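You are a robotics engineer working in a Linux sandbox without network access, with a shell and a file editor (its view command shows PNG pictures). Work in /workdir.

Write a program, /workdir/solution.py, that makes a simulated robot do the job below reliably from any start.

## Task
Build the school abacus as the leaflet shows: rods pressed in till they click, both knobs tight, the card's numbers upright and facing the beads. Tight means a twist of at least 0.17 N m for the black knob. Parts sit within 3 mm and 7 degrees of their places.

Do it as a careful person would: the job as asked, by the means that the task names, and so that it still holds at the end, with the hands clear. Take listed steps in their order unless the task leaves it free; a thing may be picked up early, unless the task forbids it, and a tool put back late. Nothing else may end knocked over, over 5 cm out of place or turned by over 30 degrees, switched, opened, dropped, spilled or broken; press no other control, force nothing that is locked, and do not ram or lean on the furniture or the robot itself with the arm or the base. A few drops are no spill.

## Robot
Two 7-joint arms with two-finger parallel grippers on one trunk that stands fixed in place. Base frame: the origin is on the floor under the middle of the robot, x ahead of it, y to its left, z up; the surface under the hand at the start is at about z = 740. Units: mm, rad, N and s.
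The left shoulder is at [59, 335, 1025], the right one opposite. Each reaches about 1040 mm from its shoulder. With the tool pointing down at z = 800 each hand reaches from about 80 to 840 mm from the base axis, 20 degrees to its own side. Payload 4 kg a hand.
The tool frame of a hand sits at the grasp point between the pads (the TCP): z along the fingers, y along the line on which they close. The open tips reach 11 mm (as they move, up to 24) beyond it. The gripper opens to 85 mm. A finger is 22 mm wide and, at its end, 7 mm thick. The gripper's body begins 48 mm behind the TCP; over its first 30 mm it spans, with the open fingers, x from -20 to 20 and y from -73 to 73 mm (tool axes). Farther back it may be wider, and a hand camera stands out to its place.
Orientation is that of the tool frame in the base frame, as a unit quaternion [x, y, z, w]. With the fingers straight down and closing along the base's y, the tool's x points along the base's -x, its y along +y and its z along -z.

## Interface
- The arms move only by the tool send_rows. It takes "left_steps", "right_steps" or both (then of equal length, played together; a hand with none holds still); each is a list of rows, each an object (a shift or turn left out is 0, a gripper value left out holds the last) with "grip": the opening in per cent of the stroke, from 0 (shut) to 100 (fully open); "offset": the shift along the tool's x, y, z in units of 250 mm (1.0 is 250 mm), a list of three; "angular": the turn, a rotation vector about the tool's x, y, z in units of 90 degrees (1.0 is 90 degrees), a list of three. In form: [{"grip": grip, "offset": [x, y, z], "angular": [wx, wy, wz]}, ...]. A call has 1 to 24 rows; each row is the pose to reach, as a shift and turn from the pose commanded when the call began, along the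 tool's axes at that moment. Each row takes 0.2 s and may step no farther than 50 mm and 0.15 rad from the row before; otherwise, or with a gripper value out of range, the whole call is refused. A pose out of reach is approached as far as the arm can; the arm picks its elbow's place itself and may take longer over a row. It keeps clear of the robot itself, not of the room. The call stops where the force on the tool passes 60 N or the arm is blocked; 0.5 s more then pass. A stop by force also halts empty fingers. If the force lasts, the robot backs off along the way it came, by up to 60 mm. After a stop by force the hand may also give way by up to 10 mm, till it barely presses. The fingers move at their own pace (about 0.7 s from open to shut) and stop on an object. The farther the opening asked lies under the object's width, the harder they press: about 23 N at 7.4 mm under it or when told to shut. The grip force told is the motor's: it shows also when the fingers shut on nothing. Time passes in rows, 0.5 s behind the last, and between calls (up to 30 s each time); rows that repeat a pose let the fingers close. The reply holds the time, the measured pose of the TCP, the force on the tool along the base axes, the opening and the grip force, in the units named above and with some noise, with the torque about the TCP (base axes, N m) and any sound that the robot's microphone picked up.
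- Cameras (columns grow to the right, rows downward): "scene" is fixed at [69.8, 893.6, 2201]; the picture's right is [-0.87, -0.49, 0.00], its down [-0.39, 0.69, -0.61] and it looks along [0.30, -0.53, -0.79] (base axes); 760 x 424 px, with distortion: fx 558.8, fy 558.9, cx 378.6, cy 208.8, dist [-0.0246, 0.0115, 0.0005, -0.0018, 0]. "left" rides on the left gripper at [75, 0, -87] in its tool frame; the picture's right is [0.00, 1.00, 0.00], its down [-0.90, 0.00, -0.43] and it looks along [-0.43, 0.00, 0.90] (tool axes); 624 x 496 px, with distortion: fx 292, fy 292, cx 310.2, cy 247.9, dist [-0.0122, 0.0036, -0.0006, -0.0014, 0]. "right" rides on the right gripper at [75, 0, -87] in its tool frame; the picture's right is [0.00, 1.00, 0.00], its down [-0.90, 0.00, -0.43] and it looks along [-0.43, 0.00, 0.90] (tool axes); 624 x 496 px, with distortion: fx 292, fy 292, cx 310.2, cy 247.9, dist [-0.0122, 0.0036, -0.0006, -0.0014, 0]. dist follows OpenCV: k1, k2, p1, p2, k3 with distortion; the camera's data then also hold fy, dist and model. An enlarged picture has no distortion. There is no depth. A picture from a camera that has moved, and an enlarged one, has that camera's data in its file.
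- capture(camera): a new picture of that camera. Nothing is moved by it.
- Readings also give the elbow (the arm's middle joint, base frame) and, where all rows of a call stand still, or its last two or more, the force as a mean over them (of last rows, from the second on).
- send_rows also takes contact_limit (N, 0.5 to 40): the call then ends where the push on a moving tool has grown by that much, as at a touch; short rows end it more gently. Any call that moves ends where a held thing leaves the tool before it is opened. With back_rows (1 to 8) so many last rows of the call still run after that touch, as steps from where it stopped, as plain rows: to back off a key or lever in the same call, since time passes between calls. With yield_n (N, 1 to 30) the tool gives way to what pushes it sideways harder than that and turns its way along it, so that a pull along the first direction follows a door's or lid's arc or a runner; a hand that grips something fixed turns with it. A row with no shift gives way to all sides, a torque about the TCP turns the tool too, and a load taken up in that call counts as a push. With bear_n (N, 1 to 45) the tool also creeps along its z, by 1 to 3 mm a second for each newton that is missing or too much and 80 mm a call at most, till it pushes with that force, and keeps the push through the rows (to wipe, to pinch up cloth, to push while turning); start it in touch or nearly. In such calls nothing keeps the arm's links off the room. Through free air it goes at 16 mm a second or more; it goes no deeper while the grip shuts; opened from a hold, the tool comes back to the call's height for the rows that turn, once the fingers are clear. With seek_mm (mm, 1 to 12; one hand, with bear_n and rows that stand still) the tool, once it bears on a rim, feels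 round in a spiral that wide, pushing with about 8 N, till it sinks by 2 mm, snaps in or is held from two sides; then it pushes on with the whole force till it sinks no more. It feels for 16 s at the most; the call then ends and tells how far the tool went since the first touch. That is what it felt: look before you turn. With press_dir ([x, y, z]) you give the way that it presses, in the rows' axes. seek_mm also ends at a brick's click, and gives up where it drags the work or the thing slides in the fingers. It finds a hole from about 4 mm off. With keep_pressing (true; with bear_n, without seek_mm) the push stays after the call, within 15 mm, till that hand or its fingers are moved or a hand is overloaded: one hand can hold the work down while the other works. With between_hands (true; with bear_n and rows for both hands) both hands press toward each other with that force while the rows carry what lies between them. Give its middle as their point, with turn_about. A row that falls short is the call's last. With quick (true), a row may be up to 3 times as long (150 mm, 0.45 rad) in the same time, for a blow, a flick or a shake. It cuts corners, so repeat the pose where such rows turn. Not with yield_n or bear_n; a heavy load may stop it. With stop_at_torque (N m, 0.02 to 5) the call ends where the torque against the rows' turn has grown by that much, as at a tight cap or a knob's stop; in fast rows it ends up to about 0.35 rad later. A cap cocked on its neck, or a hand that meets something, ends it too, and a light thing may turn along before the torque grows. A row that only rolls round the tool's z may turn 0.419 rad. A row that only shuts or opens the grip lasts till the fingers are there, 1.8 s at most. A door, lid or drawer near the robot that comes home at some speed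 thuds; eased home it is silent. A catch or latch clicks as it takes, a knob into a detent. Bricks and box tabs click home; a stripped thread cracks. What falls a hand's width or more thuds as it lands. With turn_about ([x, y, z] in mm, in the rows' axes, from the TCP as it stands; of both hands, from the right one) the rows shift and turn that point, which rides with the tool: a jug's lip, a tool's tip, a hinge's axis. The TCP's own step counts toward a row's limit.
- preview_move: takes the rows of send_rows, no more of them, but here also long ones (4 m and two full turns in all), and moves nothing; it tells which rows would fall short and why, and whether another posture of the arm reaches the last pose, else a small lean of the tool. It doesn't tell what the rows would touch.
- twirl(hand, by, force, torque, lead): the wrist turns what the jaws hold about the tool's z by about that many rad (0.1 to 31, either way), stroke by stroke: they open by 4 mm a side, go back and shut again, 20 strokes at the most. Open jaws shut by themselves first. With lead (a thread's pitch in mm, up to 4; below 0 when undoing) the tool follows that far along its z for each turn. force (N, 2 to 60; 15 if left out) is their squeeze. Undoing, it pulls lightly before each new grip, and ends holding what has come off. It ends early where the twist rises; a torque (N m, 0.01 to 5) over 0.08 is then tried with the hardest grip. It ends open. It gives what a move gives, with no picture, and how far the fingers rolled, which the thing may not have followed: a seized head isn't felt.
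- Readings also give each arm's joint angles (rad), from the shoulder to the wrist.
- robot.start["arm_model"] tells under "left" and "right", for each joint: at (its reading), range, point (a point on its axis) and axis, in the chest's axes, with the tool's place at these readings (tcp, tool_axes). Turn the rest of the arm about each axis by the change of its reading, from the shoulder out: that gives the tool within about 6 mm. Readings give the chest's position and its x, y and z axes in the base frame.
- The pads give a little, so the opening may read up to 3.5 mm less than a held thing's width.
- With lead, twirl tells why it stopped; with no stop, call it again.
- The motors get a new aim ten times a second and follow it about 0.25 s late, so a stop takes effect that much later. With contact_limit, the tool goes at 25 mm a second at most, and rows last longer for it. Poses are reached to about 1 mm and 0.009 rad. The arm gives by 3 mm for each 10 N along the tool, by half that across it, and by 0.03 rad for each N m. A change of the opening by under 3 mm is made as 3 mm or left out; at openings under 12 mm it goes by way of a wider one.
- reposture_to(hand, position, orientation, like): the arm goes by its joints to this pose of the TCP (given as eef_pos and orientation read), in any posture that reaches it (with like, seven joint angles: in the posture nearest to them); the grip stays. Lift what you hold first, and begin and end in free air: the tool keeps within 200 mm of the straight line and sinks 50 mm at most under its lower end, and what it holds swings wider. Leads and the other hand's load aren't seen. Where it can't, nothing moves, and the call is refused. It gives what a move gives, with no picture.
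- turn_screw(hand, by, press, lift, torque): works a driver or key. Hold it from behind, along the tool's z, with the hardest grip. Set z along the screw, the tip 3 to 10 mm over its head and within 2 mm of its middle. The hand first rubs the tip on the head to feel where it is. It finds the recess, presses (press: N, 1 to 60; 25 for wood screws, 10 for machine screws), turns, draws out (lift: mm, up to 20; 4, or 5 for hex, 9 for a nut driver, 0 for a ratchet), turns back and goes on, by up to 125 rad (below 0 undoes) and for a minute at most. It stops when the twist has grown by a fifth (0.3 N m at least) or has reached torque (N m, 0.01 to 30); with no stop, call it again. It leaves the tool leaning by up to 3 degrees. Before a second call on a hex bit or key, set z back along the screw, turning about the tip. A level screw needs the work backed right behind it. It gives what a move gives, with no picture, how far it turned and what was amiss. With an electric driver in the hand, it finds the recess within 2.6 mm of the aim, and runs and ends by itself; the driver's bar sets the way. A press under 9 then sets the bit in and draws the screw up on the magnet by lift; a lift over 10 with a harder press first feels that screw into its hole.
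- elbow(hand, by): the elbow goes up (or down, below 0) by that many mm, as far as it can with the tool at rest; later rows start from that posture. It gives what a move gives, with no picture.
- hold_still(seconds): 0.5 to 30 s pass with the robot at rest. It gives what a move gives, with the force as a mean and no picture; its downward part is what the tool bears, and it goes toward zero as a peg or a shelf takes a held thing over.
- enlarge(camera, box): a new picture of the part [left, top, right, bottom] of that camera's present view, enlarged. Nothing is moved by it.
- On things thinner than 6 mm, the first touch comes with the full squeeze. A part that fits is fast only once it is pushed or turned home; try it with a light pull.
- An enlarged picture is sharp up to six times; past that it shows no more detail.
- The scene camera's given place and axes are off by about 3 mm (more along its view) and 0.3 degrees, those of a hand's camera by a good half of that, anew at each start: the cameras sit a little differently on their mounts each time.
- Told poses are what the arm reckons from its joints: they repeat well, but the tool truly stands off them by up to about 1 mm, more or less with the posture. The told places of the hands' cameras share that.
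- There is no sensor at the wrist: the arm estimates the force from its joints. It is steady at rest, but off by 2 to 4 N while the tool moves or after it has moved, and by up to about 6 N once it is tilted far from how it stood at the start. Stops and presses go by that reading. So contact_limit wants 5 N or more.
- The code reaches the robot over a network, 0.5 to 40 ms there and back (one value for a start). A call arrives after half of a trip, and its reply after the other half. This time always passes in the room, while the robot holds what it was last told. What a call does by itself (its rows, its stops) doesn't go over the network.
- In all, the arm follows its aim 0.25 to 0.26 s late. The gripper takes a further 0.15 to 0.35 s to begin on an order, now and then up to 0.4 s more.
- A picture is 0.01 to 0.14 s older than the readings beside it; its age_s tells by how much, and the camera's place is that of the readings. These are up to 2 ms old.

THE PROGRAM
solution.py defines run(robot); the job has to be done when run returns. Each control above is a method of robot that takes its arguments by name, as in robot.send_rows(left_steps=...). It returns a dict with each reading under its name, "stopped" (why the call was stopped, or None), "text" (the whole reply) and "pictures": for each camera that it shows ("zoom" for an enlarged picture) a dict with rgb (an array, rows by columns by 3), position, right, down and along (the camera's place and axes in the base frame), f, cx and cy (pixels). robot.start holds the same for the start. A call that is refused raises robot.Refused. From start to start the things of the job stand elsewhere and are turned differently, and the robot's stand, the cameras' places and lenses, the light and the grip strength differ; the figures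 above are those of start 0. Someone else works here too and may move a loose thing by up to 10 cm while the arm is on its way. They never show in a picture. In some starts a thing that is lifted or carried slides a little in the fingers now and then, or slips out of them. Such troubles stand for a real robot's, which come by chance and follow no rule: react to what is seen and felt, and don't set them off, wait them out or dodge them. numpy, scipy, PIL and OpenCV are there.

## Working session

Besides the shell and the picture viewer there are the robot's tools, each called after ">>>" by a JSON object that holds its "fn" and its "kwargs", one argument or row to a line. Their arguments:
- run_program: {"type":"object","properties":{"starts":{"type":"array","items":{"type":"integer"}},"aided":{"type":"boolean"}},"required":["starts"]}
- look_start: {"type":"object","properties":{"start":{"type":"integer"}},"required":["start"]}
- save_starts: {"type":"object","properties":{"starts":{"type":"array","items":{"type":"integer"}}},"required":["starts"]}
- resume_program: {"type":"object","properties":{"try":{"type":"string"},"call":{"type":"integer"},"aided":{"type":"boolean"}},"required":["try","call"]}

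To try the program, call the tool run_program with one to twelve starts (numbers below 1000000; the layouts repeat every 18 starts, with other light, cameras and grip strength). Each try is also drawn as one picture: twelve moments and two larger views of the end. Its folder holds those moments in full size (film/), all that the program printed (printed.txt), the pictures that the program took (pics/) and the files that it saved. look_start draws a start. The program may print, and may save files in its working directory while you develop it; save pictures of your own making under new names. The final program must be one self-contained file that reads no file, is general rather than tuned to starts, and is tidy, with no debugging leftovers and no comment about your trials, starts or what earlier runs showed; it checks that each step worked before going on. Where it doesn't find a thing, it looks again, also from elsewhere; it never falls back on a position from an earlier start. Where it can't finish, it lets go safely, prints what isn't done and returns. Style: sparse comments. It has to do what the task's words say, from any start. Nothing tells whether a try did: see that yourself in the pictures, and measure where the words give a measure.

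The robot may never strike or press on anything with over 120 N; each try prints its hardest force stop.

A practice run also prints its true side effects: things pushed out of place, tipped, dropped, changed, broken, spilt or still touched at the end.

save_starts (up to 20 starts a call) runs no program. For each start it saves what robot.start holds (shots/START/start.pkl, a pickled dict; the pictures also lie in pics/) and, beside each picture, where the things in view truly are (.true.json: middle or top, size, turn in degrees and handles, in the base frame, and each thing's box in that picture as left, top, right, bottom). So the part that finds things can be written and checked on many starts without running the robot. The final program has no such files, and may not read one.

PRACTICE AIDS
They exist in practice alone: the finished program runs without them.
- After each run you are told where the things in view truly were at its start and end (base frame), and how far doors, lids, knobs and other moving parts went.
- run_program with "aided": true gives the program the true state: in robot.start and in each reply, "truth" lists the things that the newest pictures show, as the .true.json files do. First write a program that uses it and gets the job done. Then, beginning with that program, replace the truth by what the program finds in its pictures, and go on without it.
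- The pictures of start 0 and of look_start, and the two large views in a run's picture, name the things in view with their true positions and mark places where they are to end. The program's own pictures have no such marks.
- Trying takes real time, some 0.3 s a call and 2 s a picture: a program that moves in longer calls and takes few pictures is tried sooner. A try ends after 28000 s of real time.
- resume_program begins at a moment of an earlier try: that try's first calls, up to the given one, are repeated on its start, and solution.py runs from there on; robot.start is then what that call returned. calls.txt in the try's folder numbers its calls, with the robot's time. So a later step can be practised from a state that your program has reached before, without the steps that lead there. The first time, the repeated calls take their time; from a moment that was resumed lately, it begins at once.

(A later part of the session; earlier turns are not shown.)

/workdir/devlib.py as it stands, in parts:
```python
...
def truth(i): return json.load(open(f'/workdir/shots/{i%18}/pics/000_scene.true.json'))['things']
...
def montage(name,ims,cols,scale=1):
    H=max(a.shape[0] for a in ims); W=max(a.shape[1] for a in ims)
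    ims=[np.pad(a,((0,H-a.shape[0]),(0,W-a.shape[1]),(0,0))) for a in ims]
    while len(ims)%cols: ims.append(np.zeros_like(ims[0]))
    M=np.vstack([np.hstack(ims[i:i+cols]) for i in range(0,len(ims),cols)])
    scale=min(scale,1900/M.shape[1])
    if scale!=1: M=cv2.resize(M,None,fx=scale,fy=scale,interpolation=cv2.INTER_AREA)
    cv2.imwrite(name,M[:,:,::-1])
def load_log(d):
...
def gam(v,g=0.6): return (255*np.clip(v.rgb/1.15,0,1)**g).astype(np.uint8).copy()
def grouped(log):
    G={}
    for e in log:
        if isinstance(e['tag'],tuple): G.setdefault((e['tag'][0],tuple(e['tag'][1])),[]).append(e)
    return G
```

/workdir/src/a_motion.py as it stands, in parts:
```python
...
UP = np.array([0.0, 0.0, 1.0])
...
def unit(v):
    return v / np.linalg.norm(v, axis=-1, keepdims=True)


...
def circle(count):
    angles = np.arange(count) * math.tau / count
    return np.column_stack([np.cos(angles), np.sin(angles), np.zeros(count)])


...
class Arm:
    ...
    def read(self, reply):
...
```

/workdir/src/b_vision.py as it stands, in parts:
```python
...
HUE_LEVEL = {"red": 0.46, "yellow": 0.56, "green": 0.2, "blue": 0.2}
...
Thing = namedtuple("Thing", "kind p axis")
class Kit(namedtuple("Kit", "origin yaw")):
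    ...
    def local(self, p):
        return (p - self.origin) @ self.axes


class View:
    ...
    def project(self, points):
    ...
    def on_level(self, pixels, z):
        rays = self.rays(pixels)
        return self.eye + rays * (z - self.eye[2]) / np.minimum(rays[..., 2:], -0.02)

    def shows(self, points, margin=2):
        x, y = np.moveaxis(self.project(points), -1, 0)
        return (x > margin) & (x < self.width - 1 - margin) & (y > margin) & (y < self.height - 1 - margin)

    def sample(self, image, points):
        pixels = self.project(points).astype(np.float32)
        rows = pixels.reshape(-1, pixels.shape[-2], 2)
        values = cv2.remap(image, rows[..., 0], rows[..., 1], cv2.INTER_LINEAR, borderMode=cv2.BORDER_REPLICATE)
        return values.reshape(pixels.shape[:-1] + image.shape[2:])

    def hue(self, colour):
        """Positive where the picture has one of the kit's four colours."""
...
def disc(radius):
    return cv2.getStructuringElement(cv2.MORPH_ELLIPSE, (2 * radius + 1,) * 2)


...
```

View /workdir/tmp/a.png

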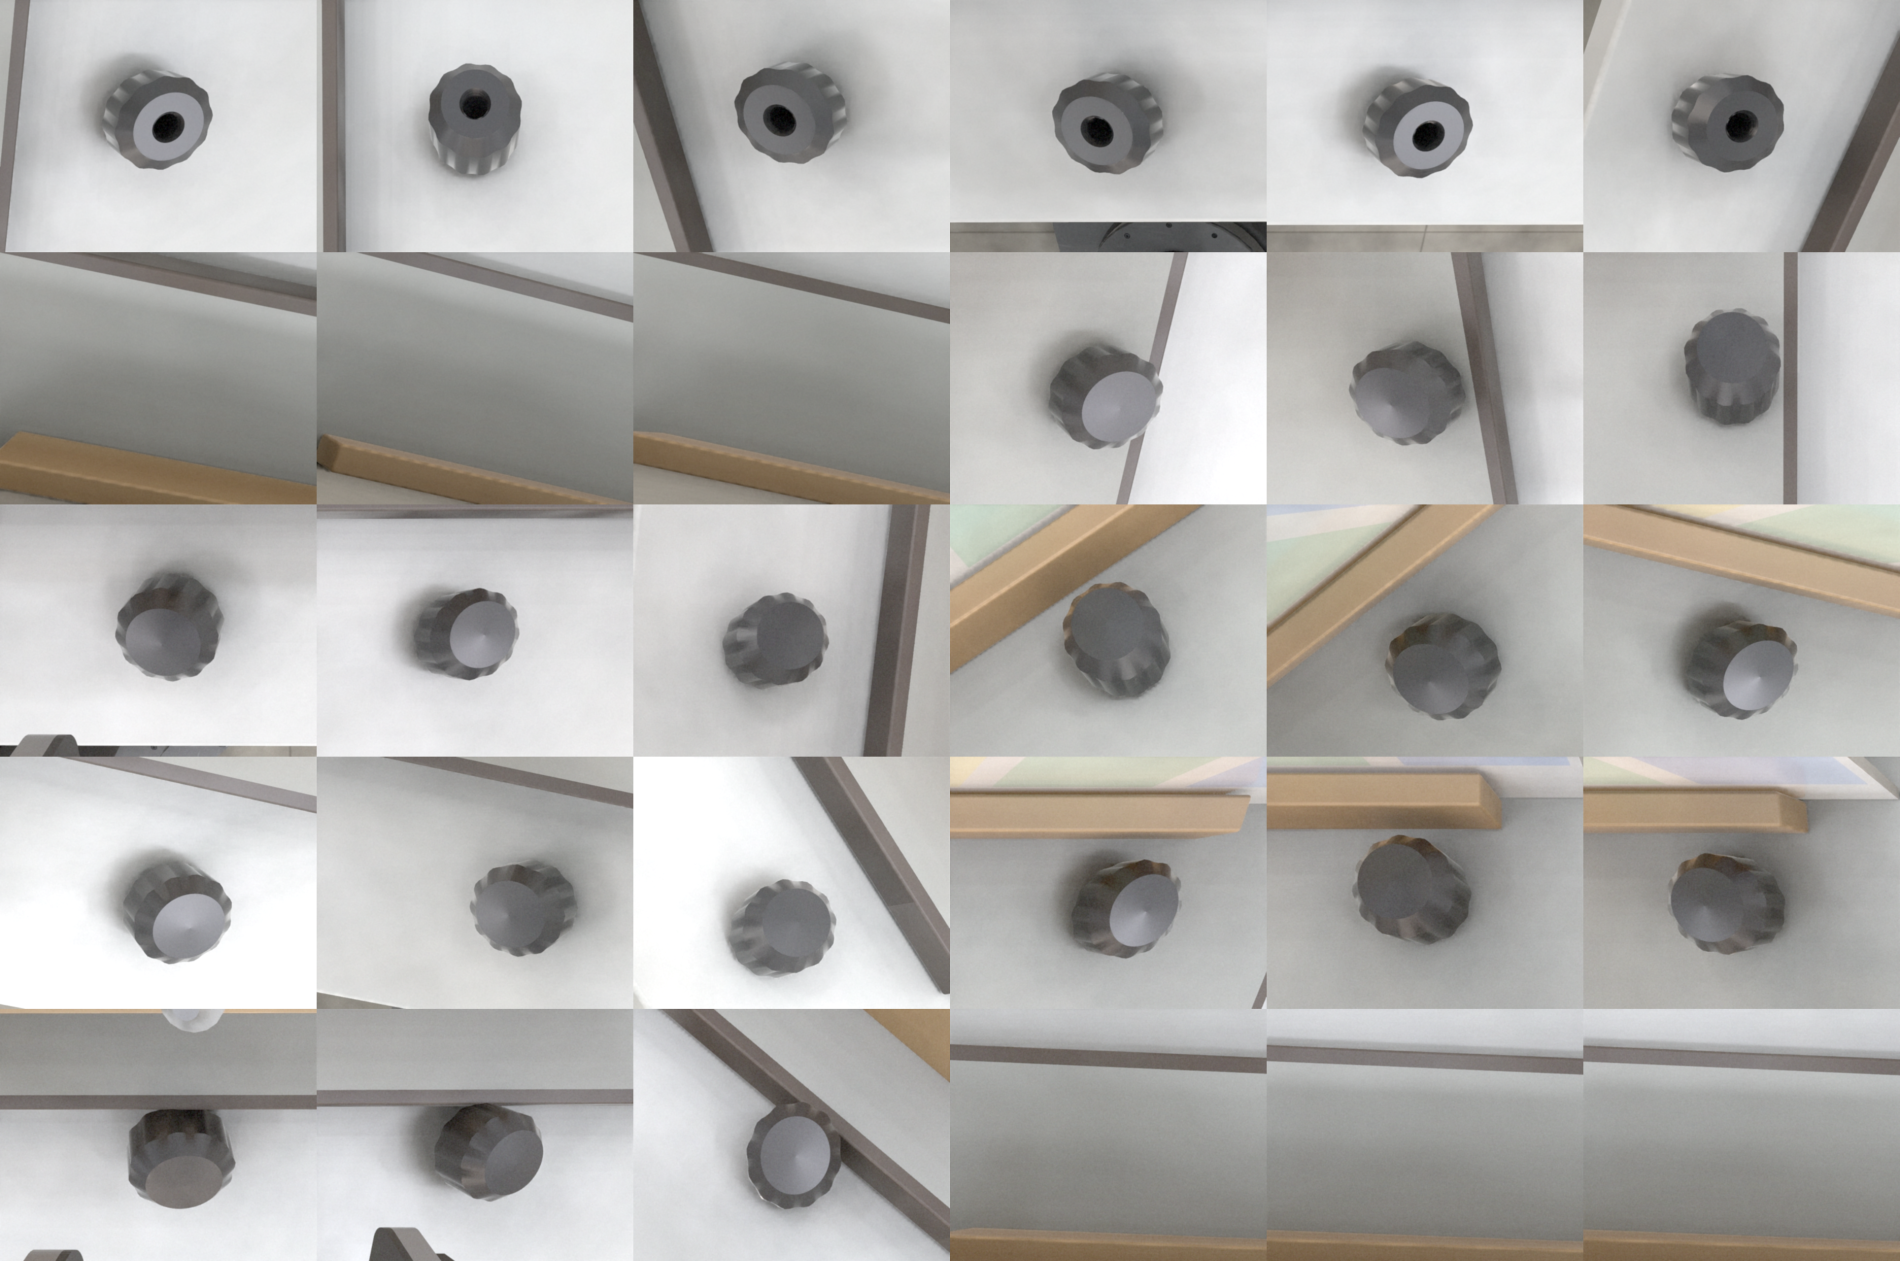

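View /workdir/tmp/b.png

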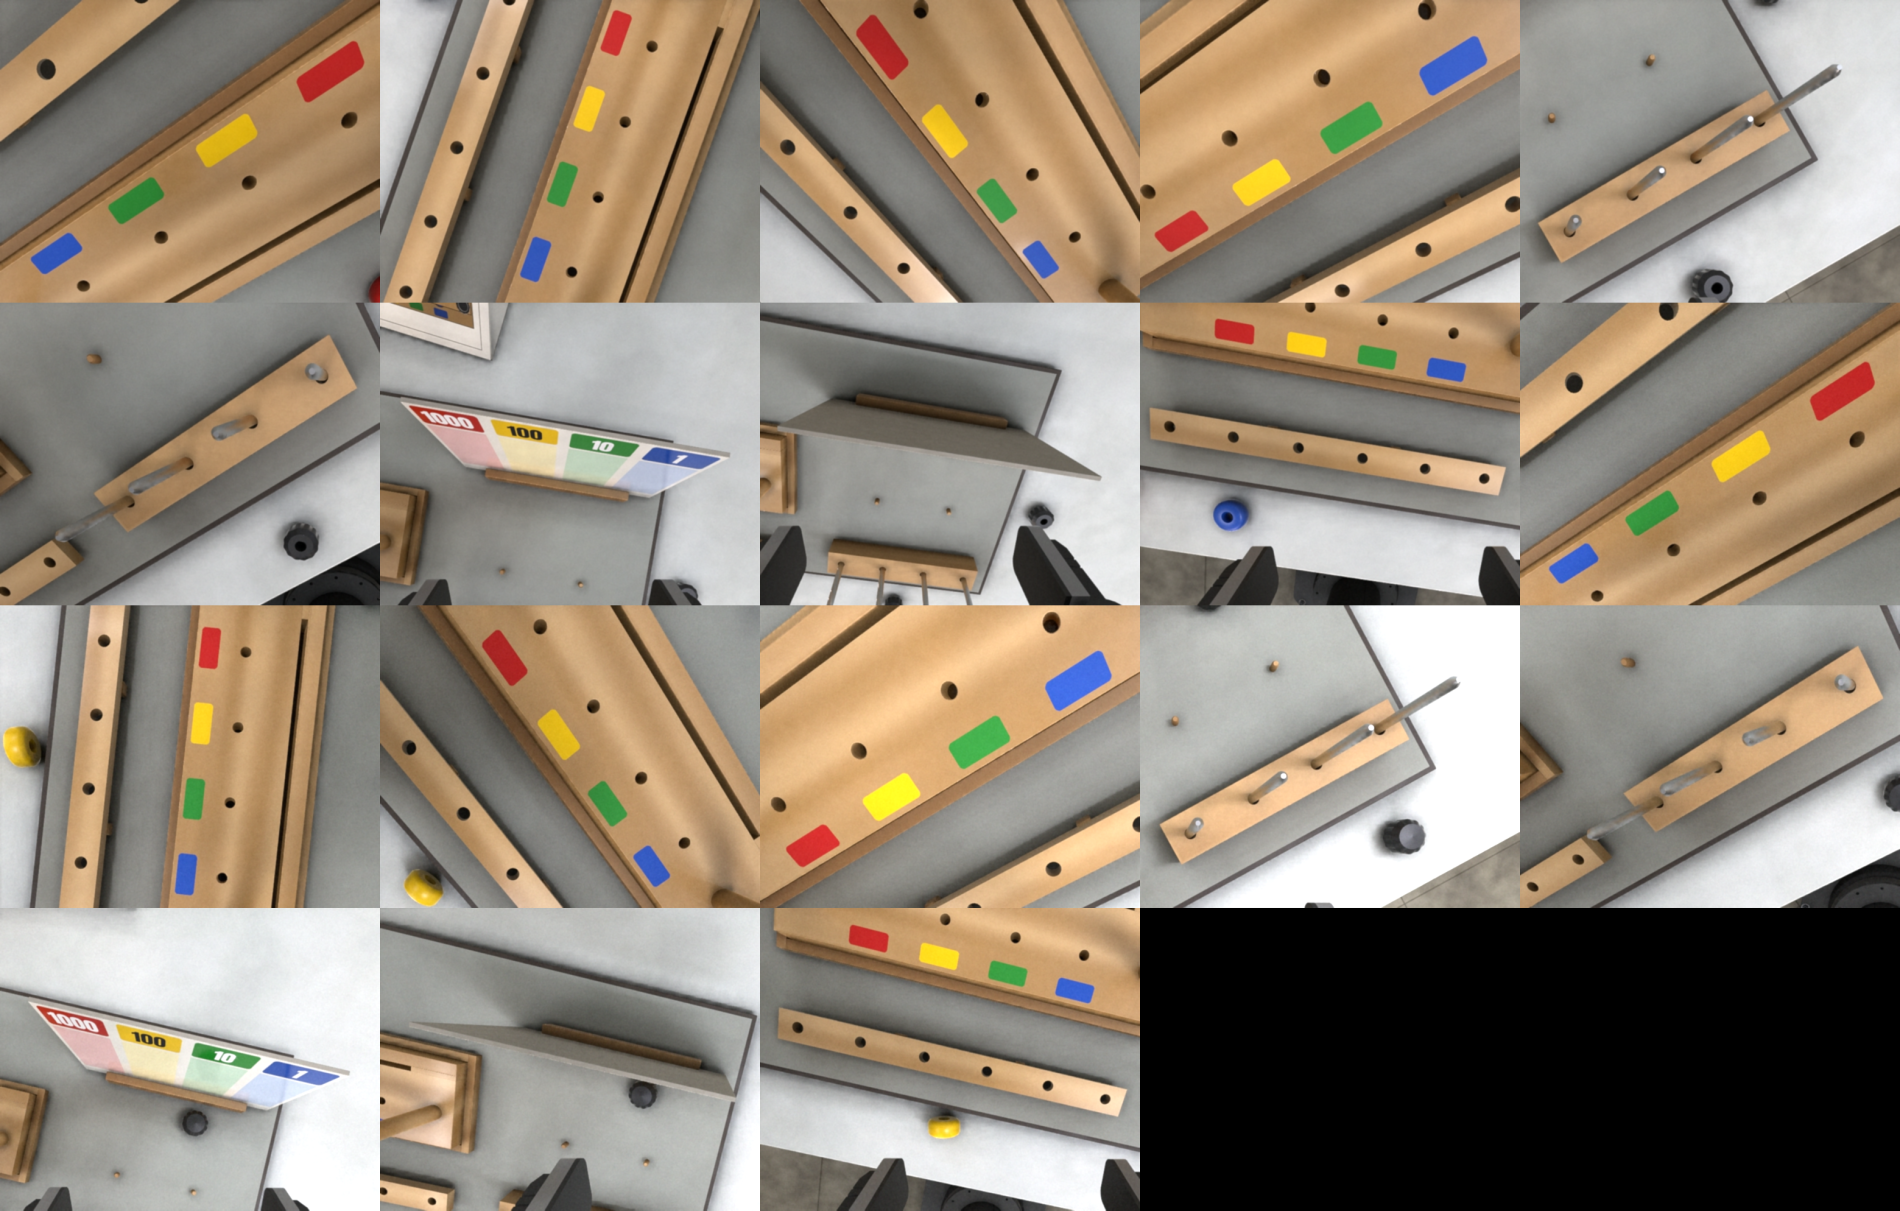

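```bash
cd /workdir && cat > src/b_vision2.py <<'E'


def extent(kind, along):
    """How far a bead or knob reaches from its middle in a direction; along is that direction's part along its axis."""
    along = np.minimum(np.abs(along), 1.0)
    across = np.sqrt(1 - along ** 2)
    if kind == "knob":
        return np.maximum(SH[0] * across + SH[1] * along, SH[2] * across + 9.0 * along)
    return (SB[0] - SB[2]) * across + (SB[1] - SB[2]) * along + SB[2]
SH=[12.5,6.2,8.5]; SB=[14,7,4.5]


def facing(view, p):
    """Two unit vectors square to the line of sight."""
    sight = unit(p - view.eye)
    first = unit(np.cross(sight, view.axes[1]))
    return np.array([first, np.cross(sight, first)])


def outline(view, kind, near):
    """Rays along the outline of the bead or knob that shows nearest to a point."""
    plane = facing(view, near)
    steps = np.arange(-40, 40, 0.5)
    grid = near + steps[:, None, None] * plane[0] + steps[:, None] * plane[1]
    image = view.grey if kind == "knob" else view.hue(kind)
    flat = view.sample(image, grid)
    if kind == "knob":
        mask = (flat < 0.55 * np.percentile(flat, 60)) & (view.sample(np.ptp(view.rgb, axis=2), grid) < 0.09)
    else:
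        mask = flat > 0
    cover = cv2.filter2D((mask & view.shows(grid)).astype(np.float32), -1, disc(26) / disc(26).sum())
    cell = np.unravel_index((cover - np.linalg.norm(grid - near, axis=2) / 120).argmax(), cover.shape)
    if cover[cell] < 0.4:
        return None
    radii = np.arange(4, 20, 0.1)
    fan = grid[cell] + radii[:, None] * (circle(60)[:, None, :2] @ plane)
    values = view.sample(image, fan)
    if kind == "knob":
        values = np.log(cv2.blur(values, (3, 1)) + 0.25)
        rise = np.pad(values[:, 6:] - values[:, :-6], ((0, 0), (3, 3)))
        edge = (rise * np.interp(radii, [7, 11, 15.5, 19], [0, 0.7, 1, 0])).argmax(axis=1)
    else:
        edge = np.cumsum(np.where(values > 0, 1, np.where(radii < 7, 0, -1)), axis=1).argmax(axis=1)
    points = fan[np.arange(len(fan)), edge]
    return unit(points[view.shows(points) & (edge < len(radii) - 3)] - view.eye)


def fit_thing(kind, views, near):
    """Middle and axis of a bead or knob from its outlines in several views, and the share of them that agrees."""
    outlines = [outline(view, kind, near) for view in views]
    if any(rays is None or len(rays) < 30 for rays in outlines):
        return None
    normals = [circle(72)[:, :2] @ facing(view, view.eye + rays.mean(axis=0)) for view, rays in zip(views, outlines)]
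    begin = np.mean([view.on_level(view.project(view.eye + 200 * rays.mean(axis=0)), near[2])
                     for view, rays in zip(views, outlines)], axis=0)

    def misfit(x):
        axis, errors = unit(x[3:6]), [[np.linalg.norm(x[3:6]) - 1]]
        for k, (view, rays, normal) in enumerate(zip(views, outlines, normals)):
            eye = view.eye + x[6 + 2 * k:8 + 2 * k] @ view.axes[:2]
            points = eye + rays * (rays @ (x[:3] - eye))[:, None] - x[:3]
            errors.append((points @ normal.T - extent(kind, normal @ axis)).max(axis=1))
        return np.concatenate(errors + [0.5 * x[6:]])

    axes = np.concatenate([[UP], unit(circle(5) + UP), circle(6)[:3]])
    fits = [least_squares(misfit, np.concatenate([begin, axis, np.zeros(2 * len(views))]), loss="cauchy", f_scale=0.4,
                          xtol=1e-5, ftol=1e-3, max_nfev=30) for axis in axes]
    best = min(fits, key=lambda fit: fit.cost)
    axis = unit(best.x[3:6])
    global LAST; LAST=(outlines,best,fits)
    return Thing(kind, best.x[:3], axis * np.sign(axis[2])), float(np.mean(np.abs(best.fun) < 0.7))
E
cat > t_fit.py <<'E'
from devlib import *
import time, devlib
want=sys.argv[2]; ims=[]
for d in sorted(glob.glob(sys.argv[1])):
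    s=int(d.split('start')[1]); log=load_log(d)
    for (kind,p),es in grouped(log).items():
        if (kind=='knob')!=(want=='knob'): continue
        p=np.array(p); views=[e['view'] for e in es]; t0=time.time()
        r=fit_thing(kind,views,p)
        if r is None: print(s,kind,'none'); continue
        t,q=r; ol,best,fits=devlib.LAST
        tilt=np.degrees(np.arccos(t.axis[2]))
        T=[x for x in truth(s) if kind in x['name']]
        ex=''
        if T:
            x=min(T,key=lambda x:np.linalg.norm(t.p-x['centre'])); ex=f"err {t.p-x['centre']} true tilt {x['tilt']}"
        print(s,kind,es[0]['kit'].local(t.p).round(1),'tilt %.0f az %.0f q %.2f med %.2f'%(tilt,np.degrees(np.arctan2(t.axis[1],t.axis[0])),q,np.median(best.fun)),ex,'%.1fs'%(time.time()-t0))
        if kind=='knob' or tilt>8 or q<0.9:
            for v,rays in zip(views,ol):
                im=gam(v)
                for px in v.project(v.eye+200*rays): cv2.circle(im,tuple(px.round().astype(int).tolist()),3,(255,0,255),-1)
                a,b=v.project(np.array([t.p,t.p+20*t.axis])).round().astype(int).tolist(); cv2.line(im,a,b,(0,255,255),2)
                ims.append(im[60:440,110:510])
montage('tmp/a.png',ims,9 if want=='knob' else 8)
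E
python3 t_fit.py 'runs/015*' bead
```

```text
29 red [112.8  63.  -25.9] tilt 20 az -171 q 0.93 med -0.02 err [ -1.67  -4.45 -11.64] true tilt 0 0.7s
29 red [-156.7  174.2  -39.1] tilt 15 az -178 q 0.94 med 0.02 err [ -3.43  -4.41 -12.84] true tilt 0 0.8s
29 green [111.4 149.3 -23.7] tilt 5 az -112 q 0.99 med -0.01 err [-2.53  2.93 -9.43] true tilt 0 0.6s
29 blue [-165.6   81.3  -37.4] tilt 12 az -143 q 0.98 med -0.01 err [ -5.97   0.77 -11.15] true tilt 0 0.7s
29 yellow [149.1  14.1 -28.4] tilt 28 az -173 q 0.93 med -0.02 err [  1.3   -4.57 -14.09] true tilt 0 0.5s
29 red [124.5 347.7 -25.7] tilt 7 az 21 q 0.98 med -0.01 err [ -1.02  -2.85 -11.42] true tilt 0 0.6s
29 yellow [-151.4  289.8  -38.7] tilt 89 az 5 q 0.82 med -0.01 err [ -5.35   4.16 -18.36] true tilt 90 0.6s
29 green [-10.4 257.2 -22.7] tilt 14 az -76 q 0.98 med 0.01 err [-2.6  -0.35 -8.44] true tilt 0 0.5s
29 green [-124.8  396.9  -37. ] tilt 20 az -56 q 0.98 med -0.01 err [ -5.06  -2.88 -10.75] true tilt 0 0.6s
29 blue [-74.4 309.4 -22.9] tilt 7 az -159 q 0.98 med -0.00 err [-2.23 -1.78 -8.61] true tilt 0 0.5s
29 green [187.7 312.7 -37.8] tilt 23 az -132 q 0.98 med -0.00 err [ -2.12  -1.18 -11.5 ] true tilt 0 0.7s
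31 yellow [ 77.7 161.8 -26.3] tilt 18 az 20 q 0.82 med -0.02 err [ -2.82   3.82 -11.09] true tilt 0 0.5s
31 blue [-142.3  101.6  -27.3] tilt 46 az -180 q 0.94 med 0.01 err [-1.69 -0.71 -6.1 ] true tilt 47 0.6s
31 green [164.5  14.1 -26.5] tilt 86 az 25 q 0.95 med 0.03 err [ 1.28 -1.79 -5.3 ] true tilt 90 0.6s
31 red [122.3 326.6 -24.9] tilt 8 az 35 q 0.96 med -0.01 err [-0.44  3.67 -9.64] true tilt 0 0.6s
31 red [-54.5 255.8 -25.3] tilt 18 az 148 q 0.92 med -0.01 err [ -2.1    1.61 -10.01] true tilt 0 0.7s
31 red [-124.5  283.   -25.4] tilt 10 az 179 q 0.91 med -0.02 err [ -2.14   3.72 -10.17] true tilt 0 0.6s
31 yellow [-125.7  376.9  -26.7] tilt 15 az 179 q 0.78 med -0.05 err [ -2.52   3.64 -11.44] true tilt 0 0.5s
31 green [ 71.2 373.4 -22.2] tilt 24 az 77 q 0.98 med 0.00 err [-3.6  -0.6  -6.93] true tilt 0 0.7s
31 green [-110.5  228.2  -24.2] tilt 24 az 4 q 0.99 med 0.00 err [-2.11  2.98 -8.92] true tilt 0 0.5s
31 blue [-11.3 417.1 -36.6] tilt 26 az -150 q 0.98 med -0.00 err [-0.13 -2.02 -9.32] true tilt 0 0.6s
31 green [206.8 267.7 -36.4] tilt 18 az 150 q 0.99 med 0.00 err [ 2.18  2.91 -9.19] true tilt 0 0.7s
32 yellow [-152.4    2.   -39. ] tilt 90 az -169 q 0.80 med 0.00 err [ -5.54  -0.48 -17.41] true tilt 90 0.9s
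32 green [ 78.5 139.  -23.2] tilt 10 az -28 q 0.99 med -0.01 err [-3.35  1.06 -7.67] true tilt 0 0.5s
32 blue [124.6  16.5 -22.9] tilt 8 az -37 q 0.98 med -0.02 err [-1.55  0.47 -7.36] true tilt 0 0.6s
32 green [163.8 128.8 -36.6] tilt 14 az -18 q 0.99 med 0.02 err [ 0.94  1.78 -9.02] true tilt 0 0.7s
32 green [157.9  73.3 -29.3] tilt 52 az 1 q 0.95 med 0.00 err [ 0.92  0.27 -7.8 ] true tilt 53 0.7s
32 red [ 86.6 213.7 -25.6] tilt 23 az -126 q 0.98 med -0.00 err [ -3.16   2.73 -10.01] true tilt 0 0.5s
32 red [-119.5  279.8  -24.1] tilt 7 az 125 q 0.98 med -0.00 err [-3.16  2.24 -8.58] true tilt 0 0.5s
32 yellow [-15.8 359.2 -25.1] tilt 10 az 175 q 0.90 med -0.02 err [-5.34 -1.5  -9.54] true tilt 0 0.5s
32 green [121.1 315.5 -22.9] tilt 8 az -12 q 0.99 med -0.00 err [ 0.56  0.48 -7.32] true tilt 0 0.5s
32 blue [-94.  380.8 -22.5] tilt 7 az -150 q 0.98 med -0.01 err [-2.47  1.19 -6.93] true tilt 0 0.6s
32 red [189.4 287.6 -39.8] tilt 13 az -25 q 0.97 med -0.00 err [  1.76  -5.54 -12.29] true tilt 0 0.7s
34 red [-148.7   12.9  -37.8] tilt 16 az -102 q 0.98 med -0.01 err [ -1.85   0.28 -10.33] true tilt 0 0.5s
34 green [ 96.8 107.9 -22.7] tilt 9 az 166 q 0.99 med -0.00 err [-0.37  3.34 -7.21] true tilt 0 0.5s
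34 red [169.7  22.5 -39.6] tilt 23 az -151 q 0.95 med 0.00 err [  3.51   5.02 -12.06] true tilt 0 0.6s
34 yellow [-71.6 410.  -41.7] tilt 23 az -162 q 0.95 med -0.00 err [ -1.89   1.43 -14.22] true tilt 0 0.5s
34 yellow [-135.9  412.7  -41.1] tilt 14 az -145 q 0.89 med -0.00 err [ -5.21   0.11 -13.59] true tilt 0 0.5s
34 green [128.6 187.3 -22.6] tilt 4 az 3 q 0.98 med -0.00 err [ 0.4   2.78 -7.05] true tilt 0 0.5s
34 green [-73.  357.5 -22.6] tilt 6 az 2 q 0.98 med -0.00 err [ 0.78  2.86 -7.11] true tilt 0 0.6s
34 green [-147.6  281.4  -35.9] tilt 14 az -119 q 0.98 med -0.01 err [-0.81 -3.25 -8.36] true tilt 0 0.5s
34 blue [ 79.8 193.2 -22.7] tilt 7 az -45 q 0.99 med 0.00 err [ 2.57  1.67 -7.19] true tilt 0 0.5s
34 blue [-20.6 176.7 -23.5] tilt 26 az 3 q 0.98 med -0.00 err [-1.78  3.12 -7.99] true tilt 0 0.6s
34 red [174.  318.3 -39.9] tilt 24 az -166 q 0.95 med 0.00 err [ -0.23  -3.27 -12.42] true tilt 0 0.6s
```

View /workdir/tmp/a.png

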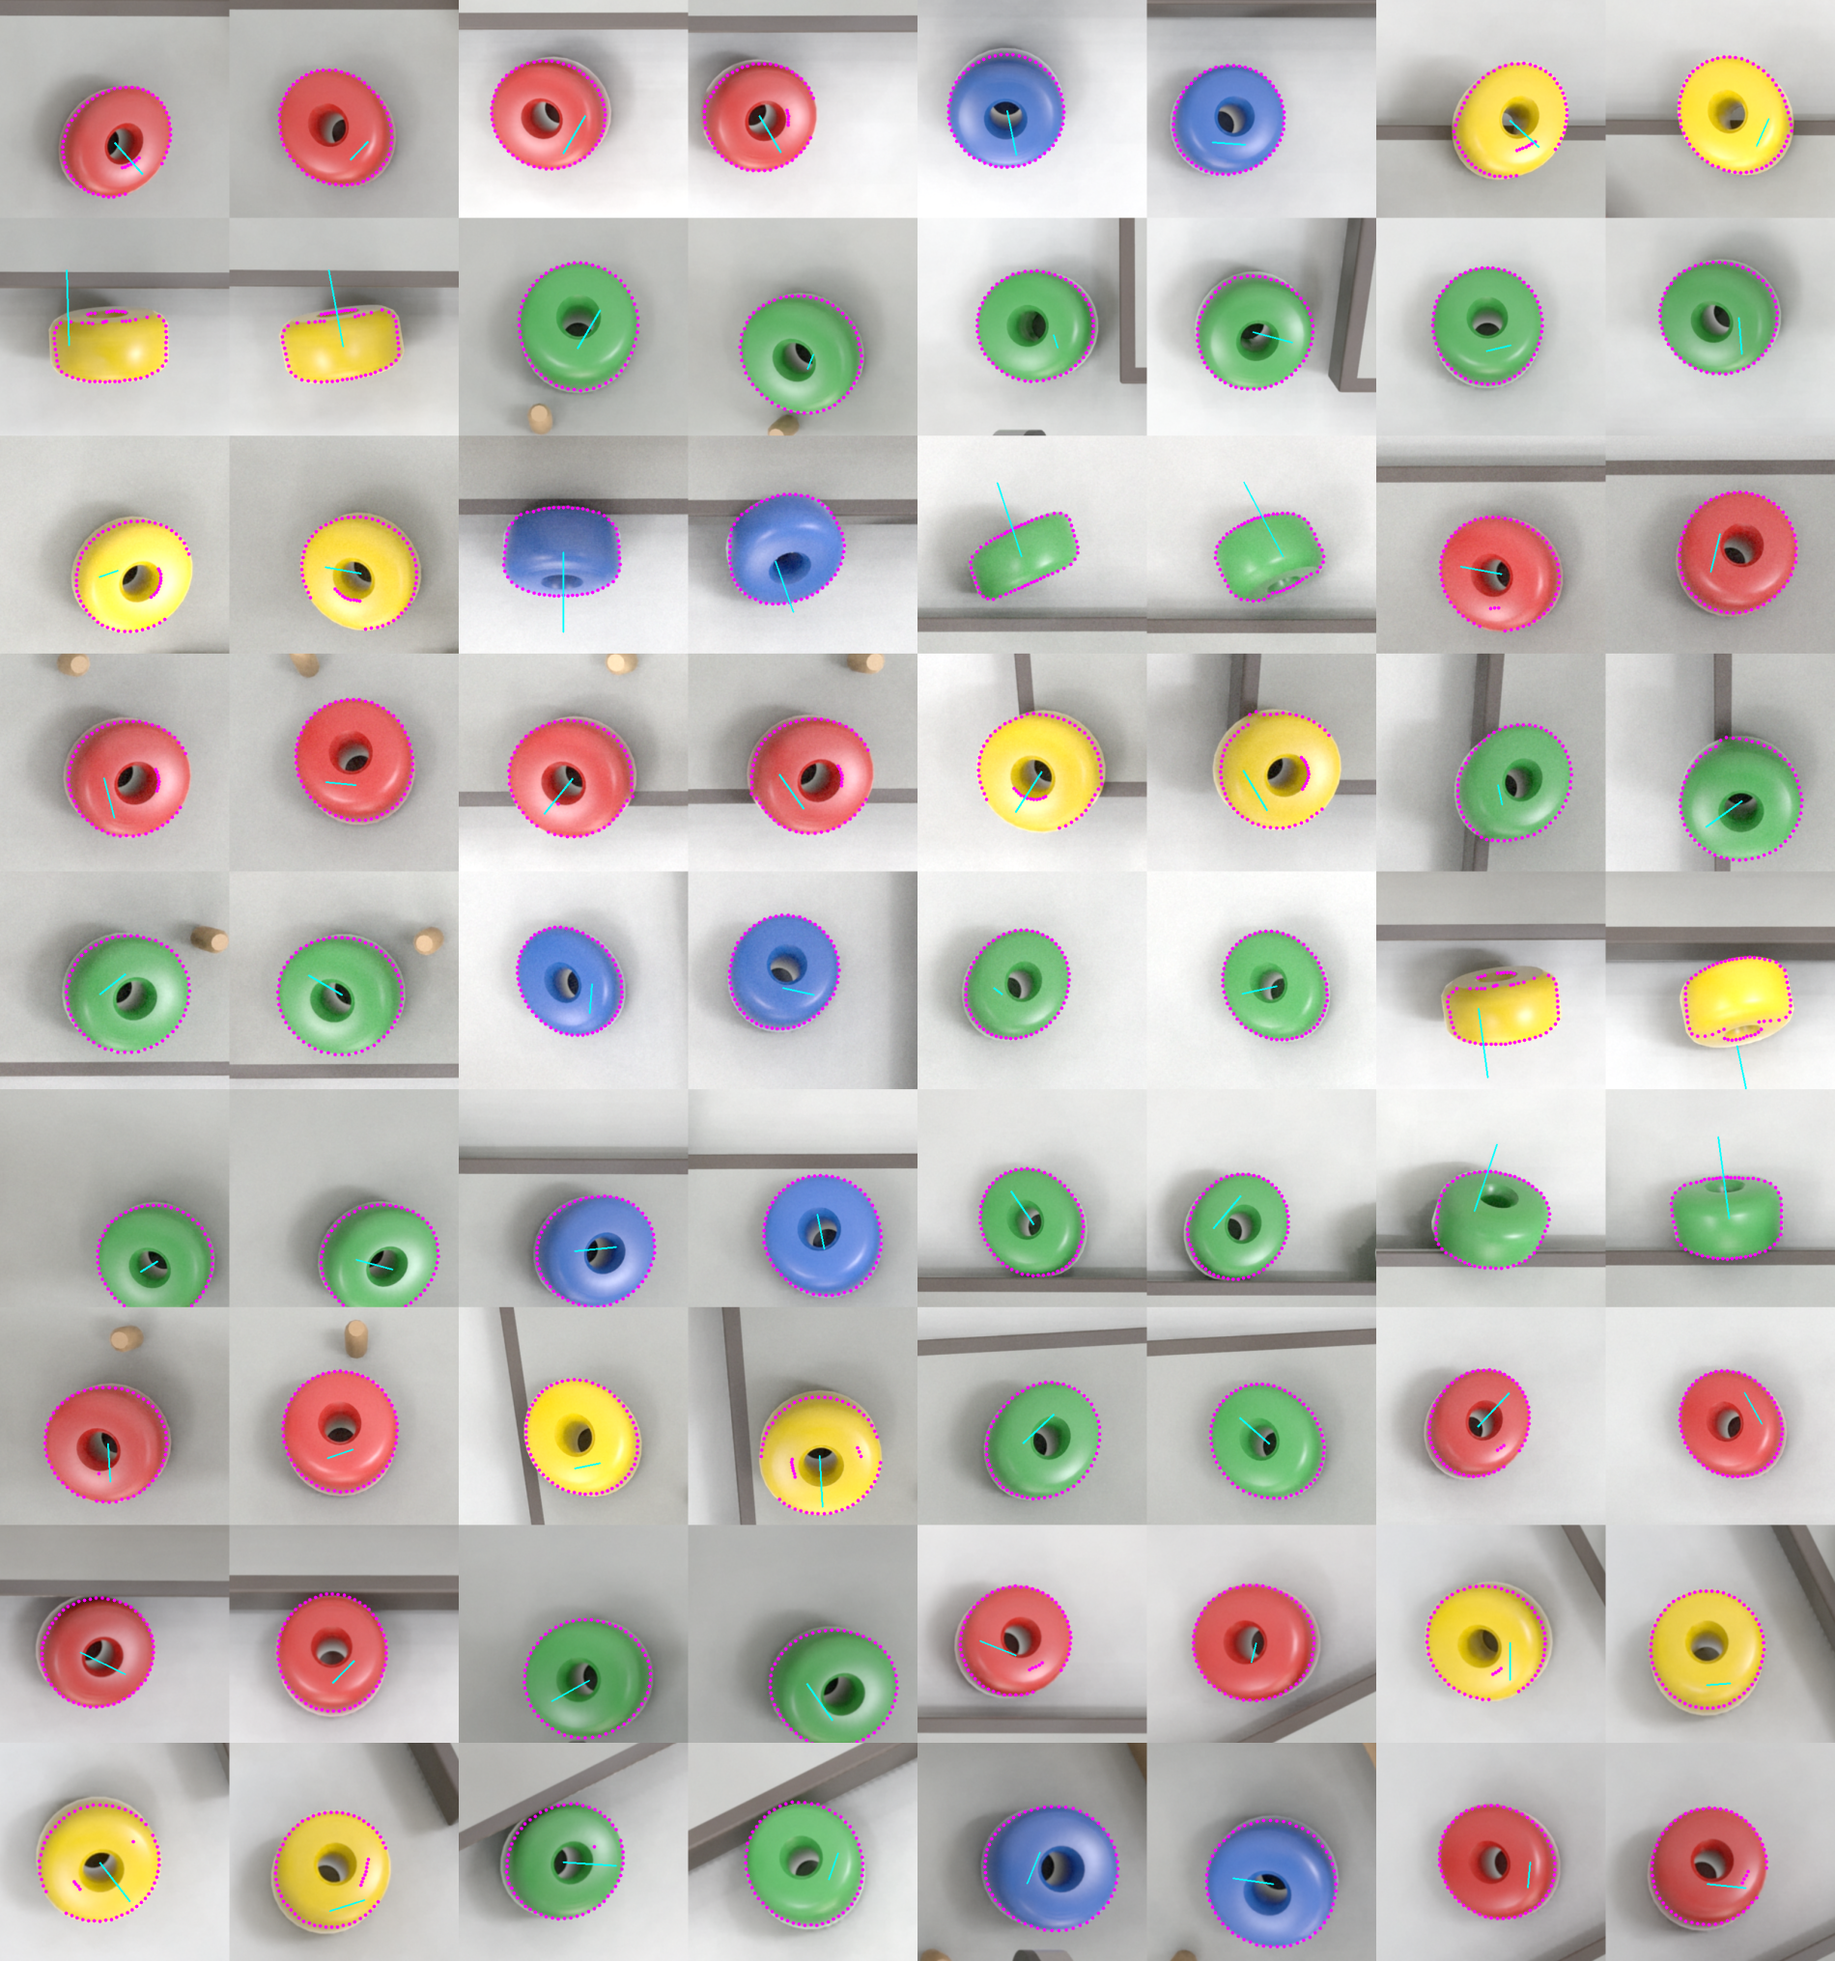

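```bash
cd /workdir && python3 - <<'E'
s=open('src/b_vision2.py').read()
s=s.replace('''        edge = np.cumsum(np.where(values > 0, 1, np.where(radii < 7, 0, -1)), axis=1).argmax(axis=1)
''','''        # The glossy rim mirrors the table and keeps only a faint tint.
        tinted = cv2.blur(values, (3, 1)) + HUE_LEVEL[kind] > TINT[kind]
        edge = np.cumsum(np.where(tinted, 1, np.where(radii < 7, 0, -1)), axis=1).argmax(axis=1)
''')
s=s.replace("SH=[12.5,6.2,8.5]; SB=[14,7,4.5]","SH=[12.5,6.2,8.5]; SB=[14,7,4.5]; TINT={'red':0.1,'yellow':0.14,'green':0.08,'blue':0.08}")
s=s.replace("- extent(kind, normal @ axis)).max(axis=1))","- extent(kind, normal @ axis)).max(axis=1) + x[-1])")
s=s.replace("errors + [0.5 * x[6:]])","errors + [SPR * x[6:]])").replace("np.zeros(2 * len(views))]","np.zeros(2 * len(views) + 1)]")
s=s.replace('''loss="cauchy", f_scale=0.4,
''','''
''')
s=s.replace('''        return np.concatenate(errors + [SPR * x[6:]])''','''        errors = np.concatenate(errors)
        return np.concatenate([0.4 * np.sign(errors) * np.sqrt(np.log1p((errors / 0.4) ** 2)), 1.5 * x[6:]])''')
s=s.replace("np.abs(best.fun) < 0.7","np.abs(best.fun) < 0.47")
open('src/b_vision2.py','w').write(s)
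s=open('t_fit.py').read()
s=s.replace("np.median(best.fun))","best.x[-1])").replace("im[60:440,110:510]","cv2.resize(im[60:440,110:510],None,fx=.5,fy=.5,interpolation=cv2.INTER_AREA)")
open('t_fit.py','w').write(s)
E
python3 t_fit.py 'runs/015*' bead | awk '{print}' | cut -c1-120
```

```text
29 red [113.5  67.4 -16. ] tilt 2 az 98 q 0.98 med 0.25 err [-0.98 -0.04 -1.66] true tilt 0 0.5s
29 red [-153.9  178.3  -26.6] tilt 4 az -35 q 0.98 med 0.41 err [-0.59 -0.35 -0.27] true tilt 0 0.4s
29 green [112.4 146.8 -16.2] tilt 3 az -65 q 0.98 med 0.30 err [-1.51  0.43 -1.9 ] true tilt 0 0.4s
29 blue [-161.7   80.8  -27.1] tilt 7 az -144 q 0.99 med 0.48 err [-2.1   0.22 -0.85] true tilt 0 0.6s
29 yellow [146.6  19.  -16.4] tilt 37 az 176 q 0.96 med 0.18 err [-1.2   0.37 -2.13] true tilt 0 0.4s
29 red [124.8 350.1 -15.4] tilt 3 az -148 q 1.00 med 0.27 err [-0.72 -0.43 -1.12] true tilt 0 0.4s
29 yellow [-148.   284.6  -23.9] tilt 89 az 5 q 0.94 med 0.20 err [-2.02 -1.03 -3.57] true tilt 90 0.5s
29 green [ -8.7 257.1 -15.5] tilt 2 az -27 q 0.99 med 0.35 err [-0.85 -0.49 -1.23] true tilt 0 0.4s
29 green [-120.1  398.6  -26.1] tilt 10 az 16 q 0.96 med 0.54 err [-0.31 -1.28  0.14] true tilt 0 0.4s
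29 blue [-73.2 309.1 -16.4] tilt 2 az -144 q 0.97 med 0.30 err [-1.04 -2.02 -2.11] true tilt 0 0.5s
29 green [189.6 313.1 -26.9] tilt 1 az 29 q 0.98 med 0.51 err [-0.15 -0.88 -0.56] true tilt 0 0.5s
31 yellow [ 80.5 157.9 -15.3] tilt 1 az -29 q 1.00 med 0.17 err [-0.01 -0.09 -0.08] true tilt 0 0.5s
31 blue [-140.3  101.5  -21.8] tilt 44 az -180 q 1.00 med 0.24 err [ 0.32 -0.79 -0.6 ] true tilt 47 0.4s
31 green [163.5  15.7 -21.5] tilt 87 az -157 q 1.00 med 0.31 err [ 0.21 -0.14 -0.29] true tilt 90 0.6s
31 red [122.8 322.6 -14.8] tilt 1 az -169 q 1.00 med 0.26 err [ 0.08 -0.31  0.46] true tilt 0 0.4s
31 red [-52.3 254.  -15.5] tilt 1 az 3 q 1.00 med 0.19 err [ 0.1  -0.22 -0.28] true tilt 0 0.5s
31 red [-122.1  279.2  -15.4] tilt 2 az 19 q 0.98 med 0.20 err [ 0.24 -0.04 -0.2 ] true tilt 0 0.5s
31 yellow [-123.1  373.   -15.6] tilt 0 az -147 q 0.98 med 0.24 err [ 0.07 -0.33 -0.39] true tilt 0 0.5s
31 green [ 74.7 373.9 -15.1] tilt 2 az 58 q 0.99 med 0.34 err [-0.1  -0.13  0.13] true tilt 0 0.5s
31 green [-108.6  225.1  -15.7] tilt 0 az -88 q 0.99 med 0.34 err [-0.21 -0.13 -0.46] true tilt 0 0.5s
31 blue [-11.3 418.9 -26.4] tilt 1 az -146 q 0.99 med 0.42 err [-0.16 -0.17  0.85] true tilt 0 0.5s
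31 green [204.8 264.6 -27. ] tilt 5 az -152 q 0.99 med 0.42 err [ 0.19 -0.23  0.27] true tilt 0 0.5s
32 yellow [-147.5    2.8  -20. ] tilt 90 az -169 q 0.93 med 0.17 err [-0.62  0.26  1.54] true tilt 90 0.4s
32 green [ 80.7 136.7 -15.7] tilt 4 az 7 q 1.00 med 0.29 err [-1.18 -1.23 -0.17] true tilt 0 0.5s
32 blue [125.   15.1 -14.9] tilt 3 az -41 q 0.99 med 0.40 err [-1.08 -0.87  0.68] true tilt 0 0.4s
32 green [162.1 125.1 -26.3] tilt 14 az -17 q 0.99 med 0.49 err [-0.77 -1.94  1.23] true tilt 0 0.4s
32 green [155.8  72.2 -21.7] tilt 50 az -0 q 0.98 med 0.31 err [-1.2  -0.85 -0.15] true tilt 53 0.4s
32 red [ 88.9 210.  -16.3] tilt 2 az -67 q 1.00 med 0.15 err [-0.87 -0.89 -0.75] true tilt 0 0.3s
32 red [-117.2  276.5  -14.5] tilt 2 az 0 q 0.92 med 0.28 err [-0.79 -1.04  1.08] true tilt 0 0.4s
32 yellow [-11.3 359.6 -16. ] tilt 2 az -12 q 1.00 med 0.14 err [-0.76 -1.15 -0.41] true tilt 0 0.3s
32 green [119.8 313.2 -16.3] tilt 2 az -170 q 1.00 med 0.25 err [-0.73 -1.82 -0.71] true tilt 0 0.3s
32 blue [-92.4 378.3 -15.1] tilt 2 az -137 q 0.99 med 0.36 err [-0.87 -1.28  0.46] true tilt 0 0.5s
32 red [187.  291.9 -27.7] tilt 4 az -179 q 1.00 med 0.28 err [-0.63 -1.2  -0.15] true tilt 0 0.4s
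34 red [-146.    12.8  -26.4] tilt 6 az -143 q 0.87 med 0.29 err [0.8  0.22 1.15] true tilt 0 0.4s
34 green [ 98.1 104.9 -15.2] tilt 1 az 35 q 0.99 med 0.32 err [0.89 0.36 0.33] true tilt 0 0.5s
34 red [167.3  17.7 -27.3] tilt 14 az 174 q 0.98 med 0.34 err [1.09 0.2  0.21] true tilt 0 0.4s
34 yellow [-69.  408.8 -27.2] tilt 3 az -178 q 0.99 med 0.42 err [0.67 0.22 0.3 ] true tilt 0 0.4s
34 yellow [-129.9  412.9  -26.7] tilt 5 az 153 q 0.99 med 0.36 err [0.84 0.27 0.76] true tilt 0 0.5s
34 green [128.8 184.5 -15.5] tilt 1 az 43 q 1.00 med 0.29 err [ 0.55 -0.06  0.  ] true tilt 0 0.5s
34 green [-72.8 355.  -15.8] tilt 1 az -42 q 1.00 med 0.28 err [ 0.93  0.38 -0.31] true tilt 0 0.4s
34 green [-145.8  284.8  -26. ] tilt 25 az -179 q 0.99 med 0.29 err [0.98 0.16 1.53] true tilt 0 0.4s
34 blue [ 77.8 191.9 -16.2] tilt 2 az -122 q 1.00 med 0.28 err [ 0.56  0.31 -0.73] true tilt 0 0.4s
34 blue [-18.1 173.6 -15.2] tilt 2 az 75 q 0.98 med 0.39 err [0.67 0.04 0.27] true tilt 0 0.4s
34 red [175.  321.  -26.9] tilt 5 az 171 q 0.99 med 0.33 err [ 0.74 -0.5   0.59] true tilt 0 0.5s
```

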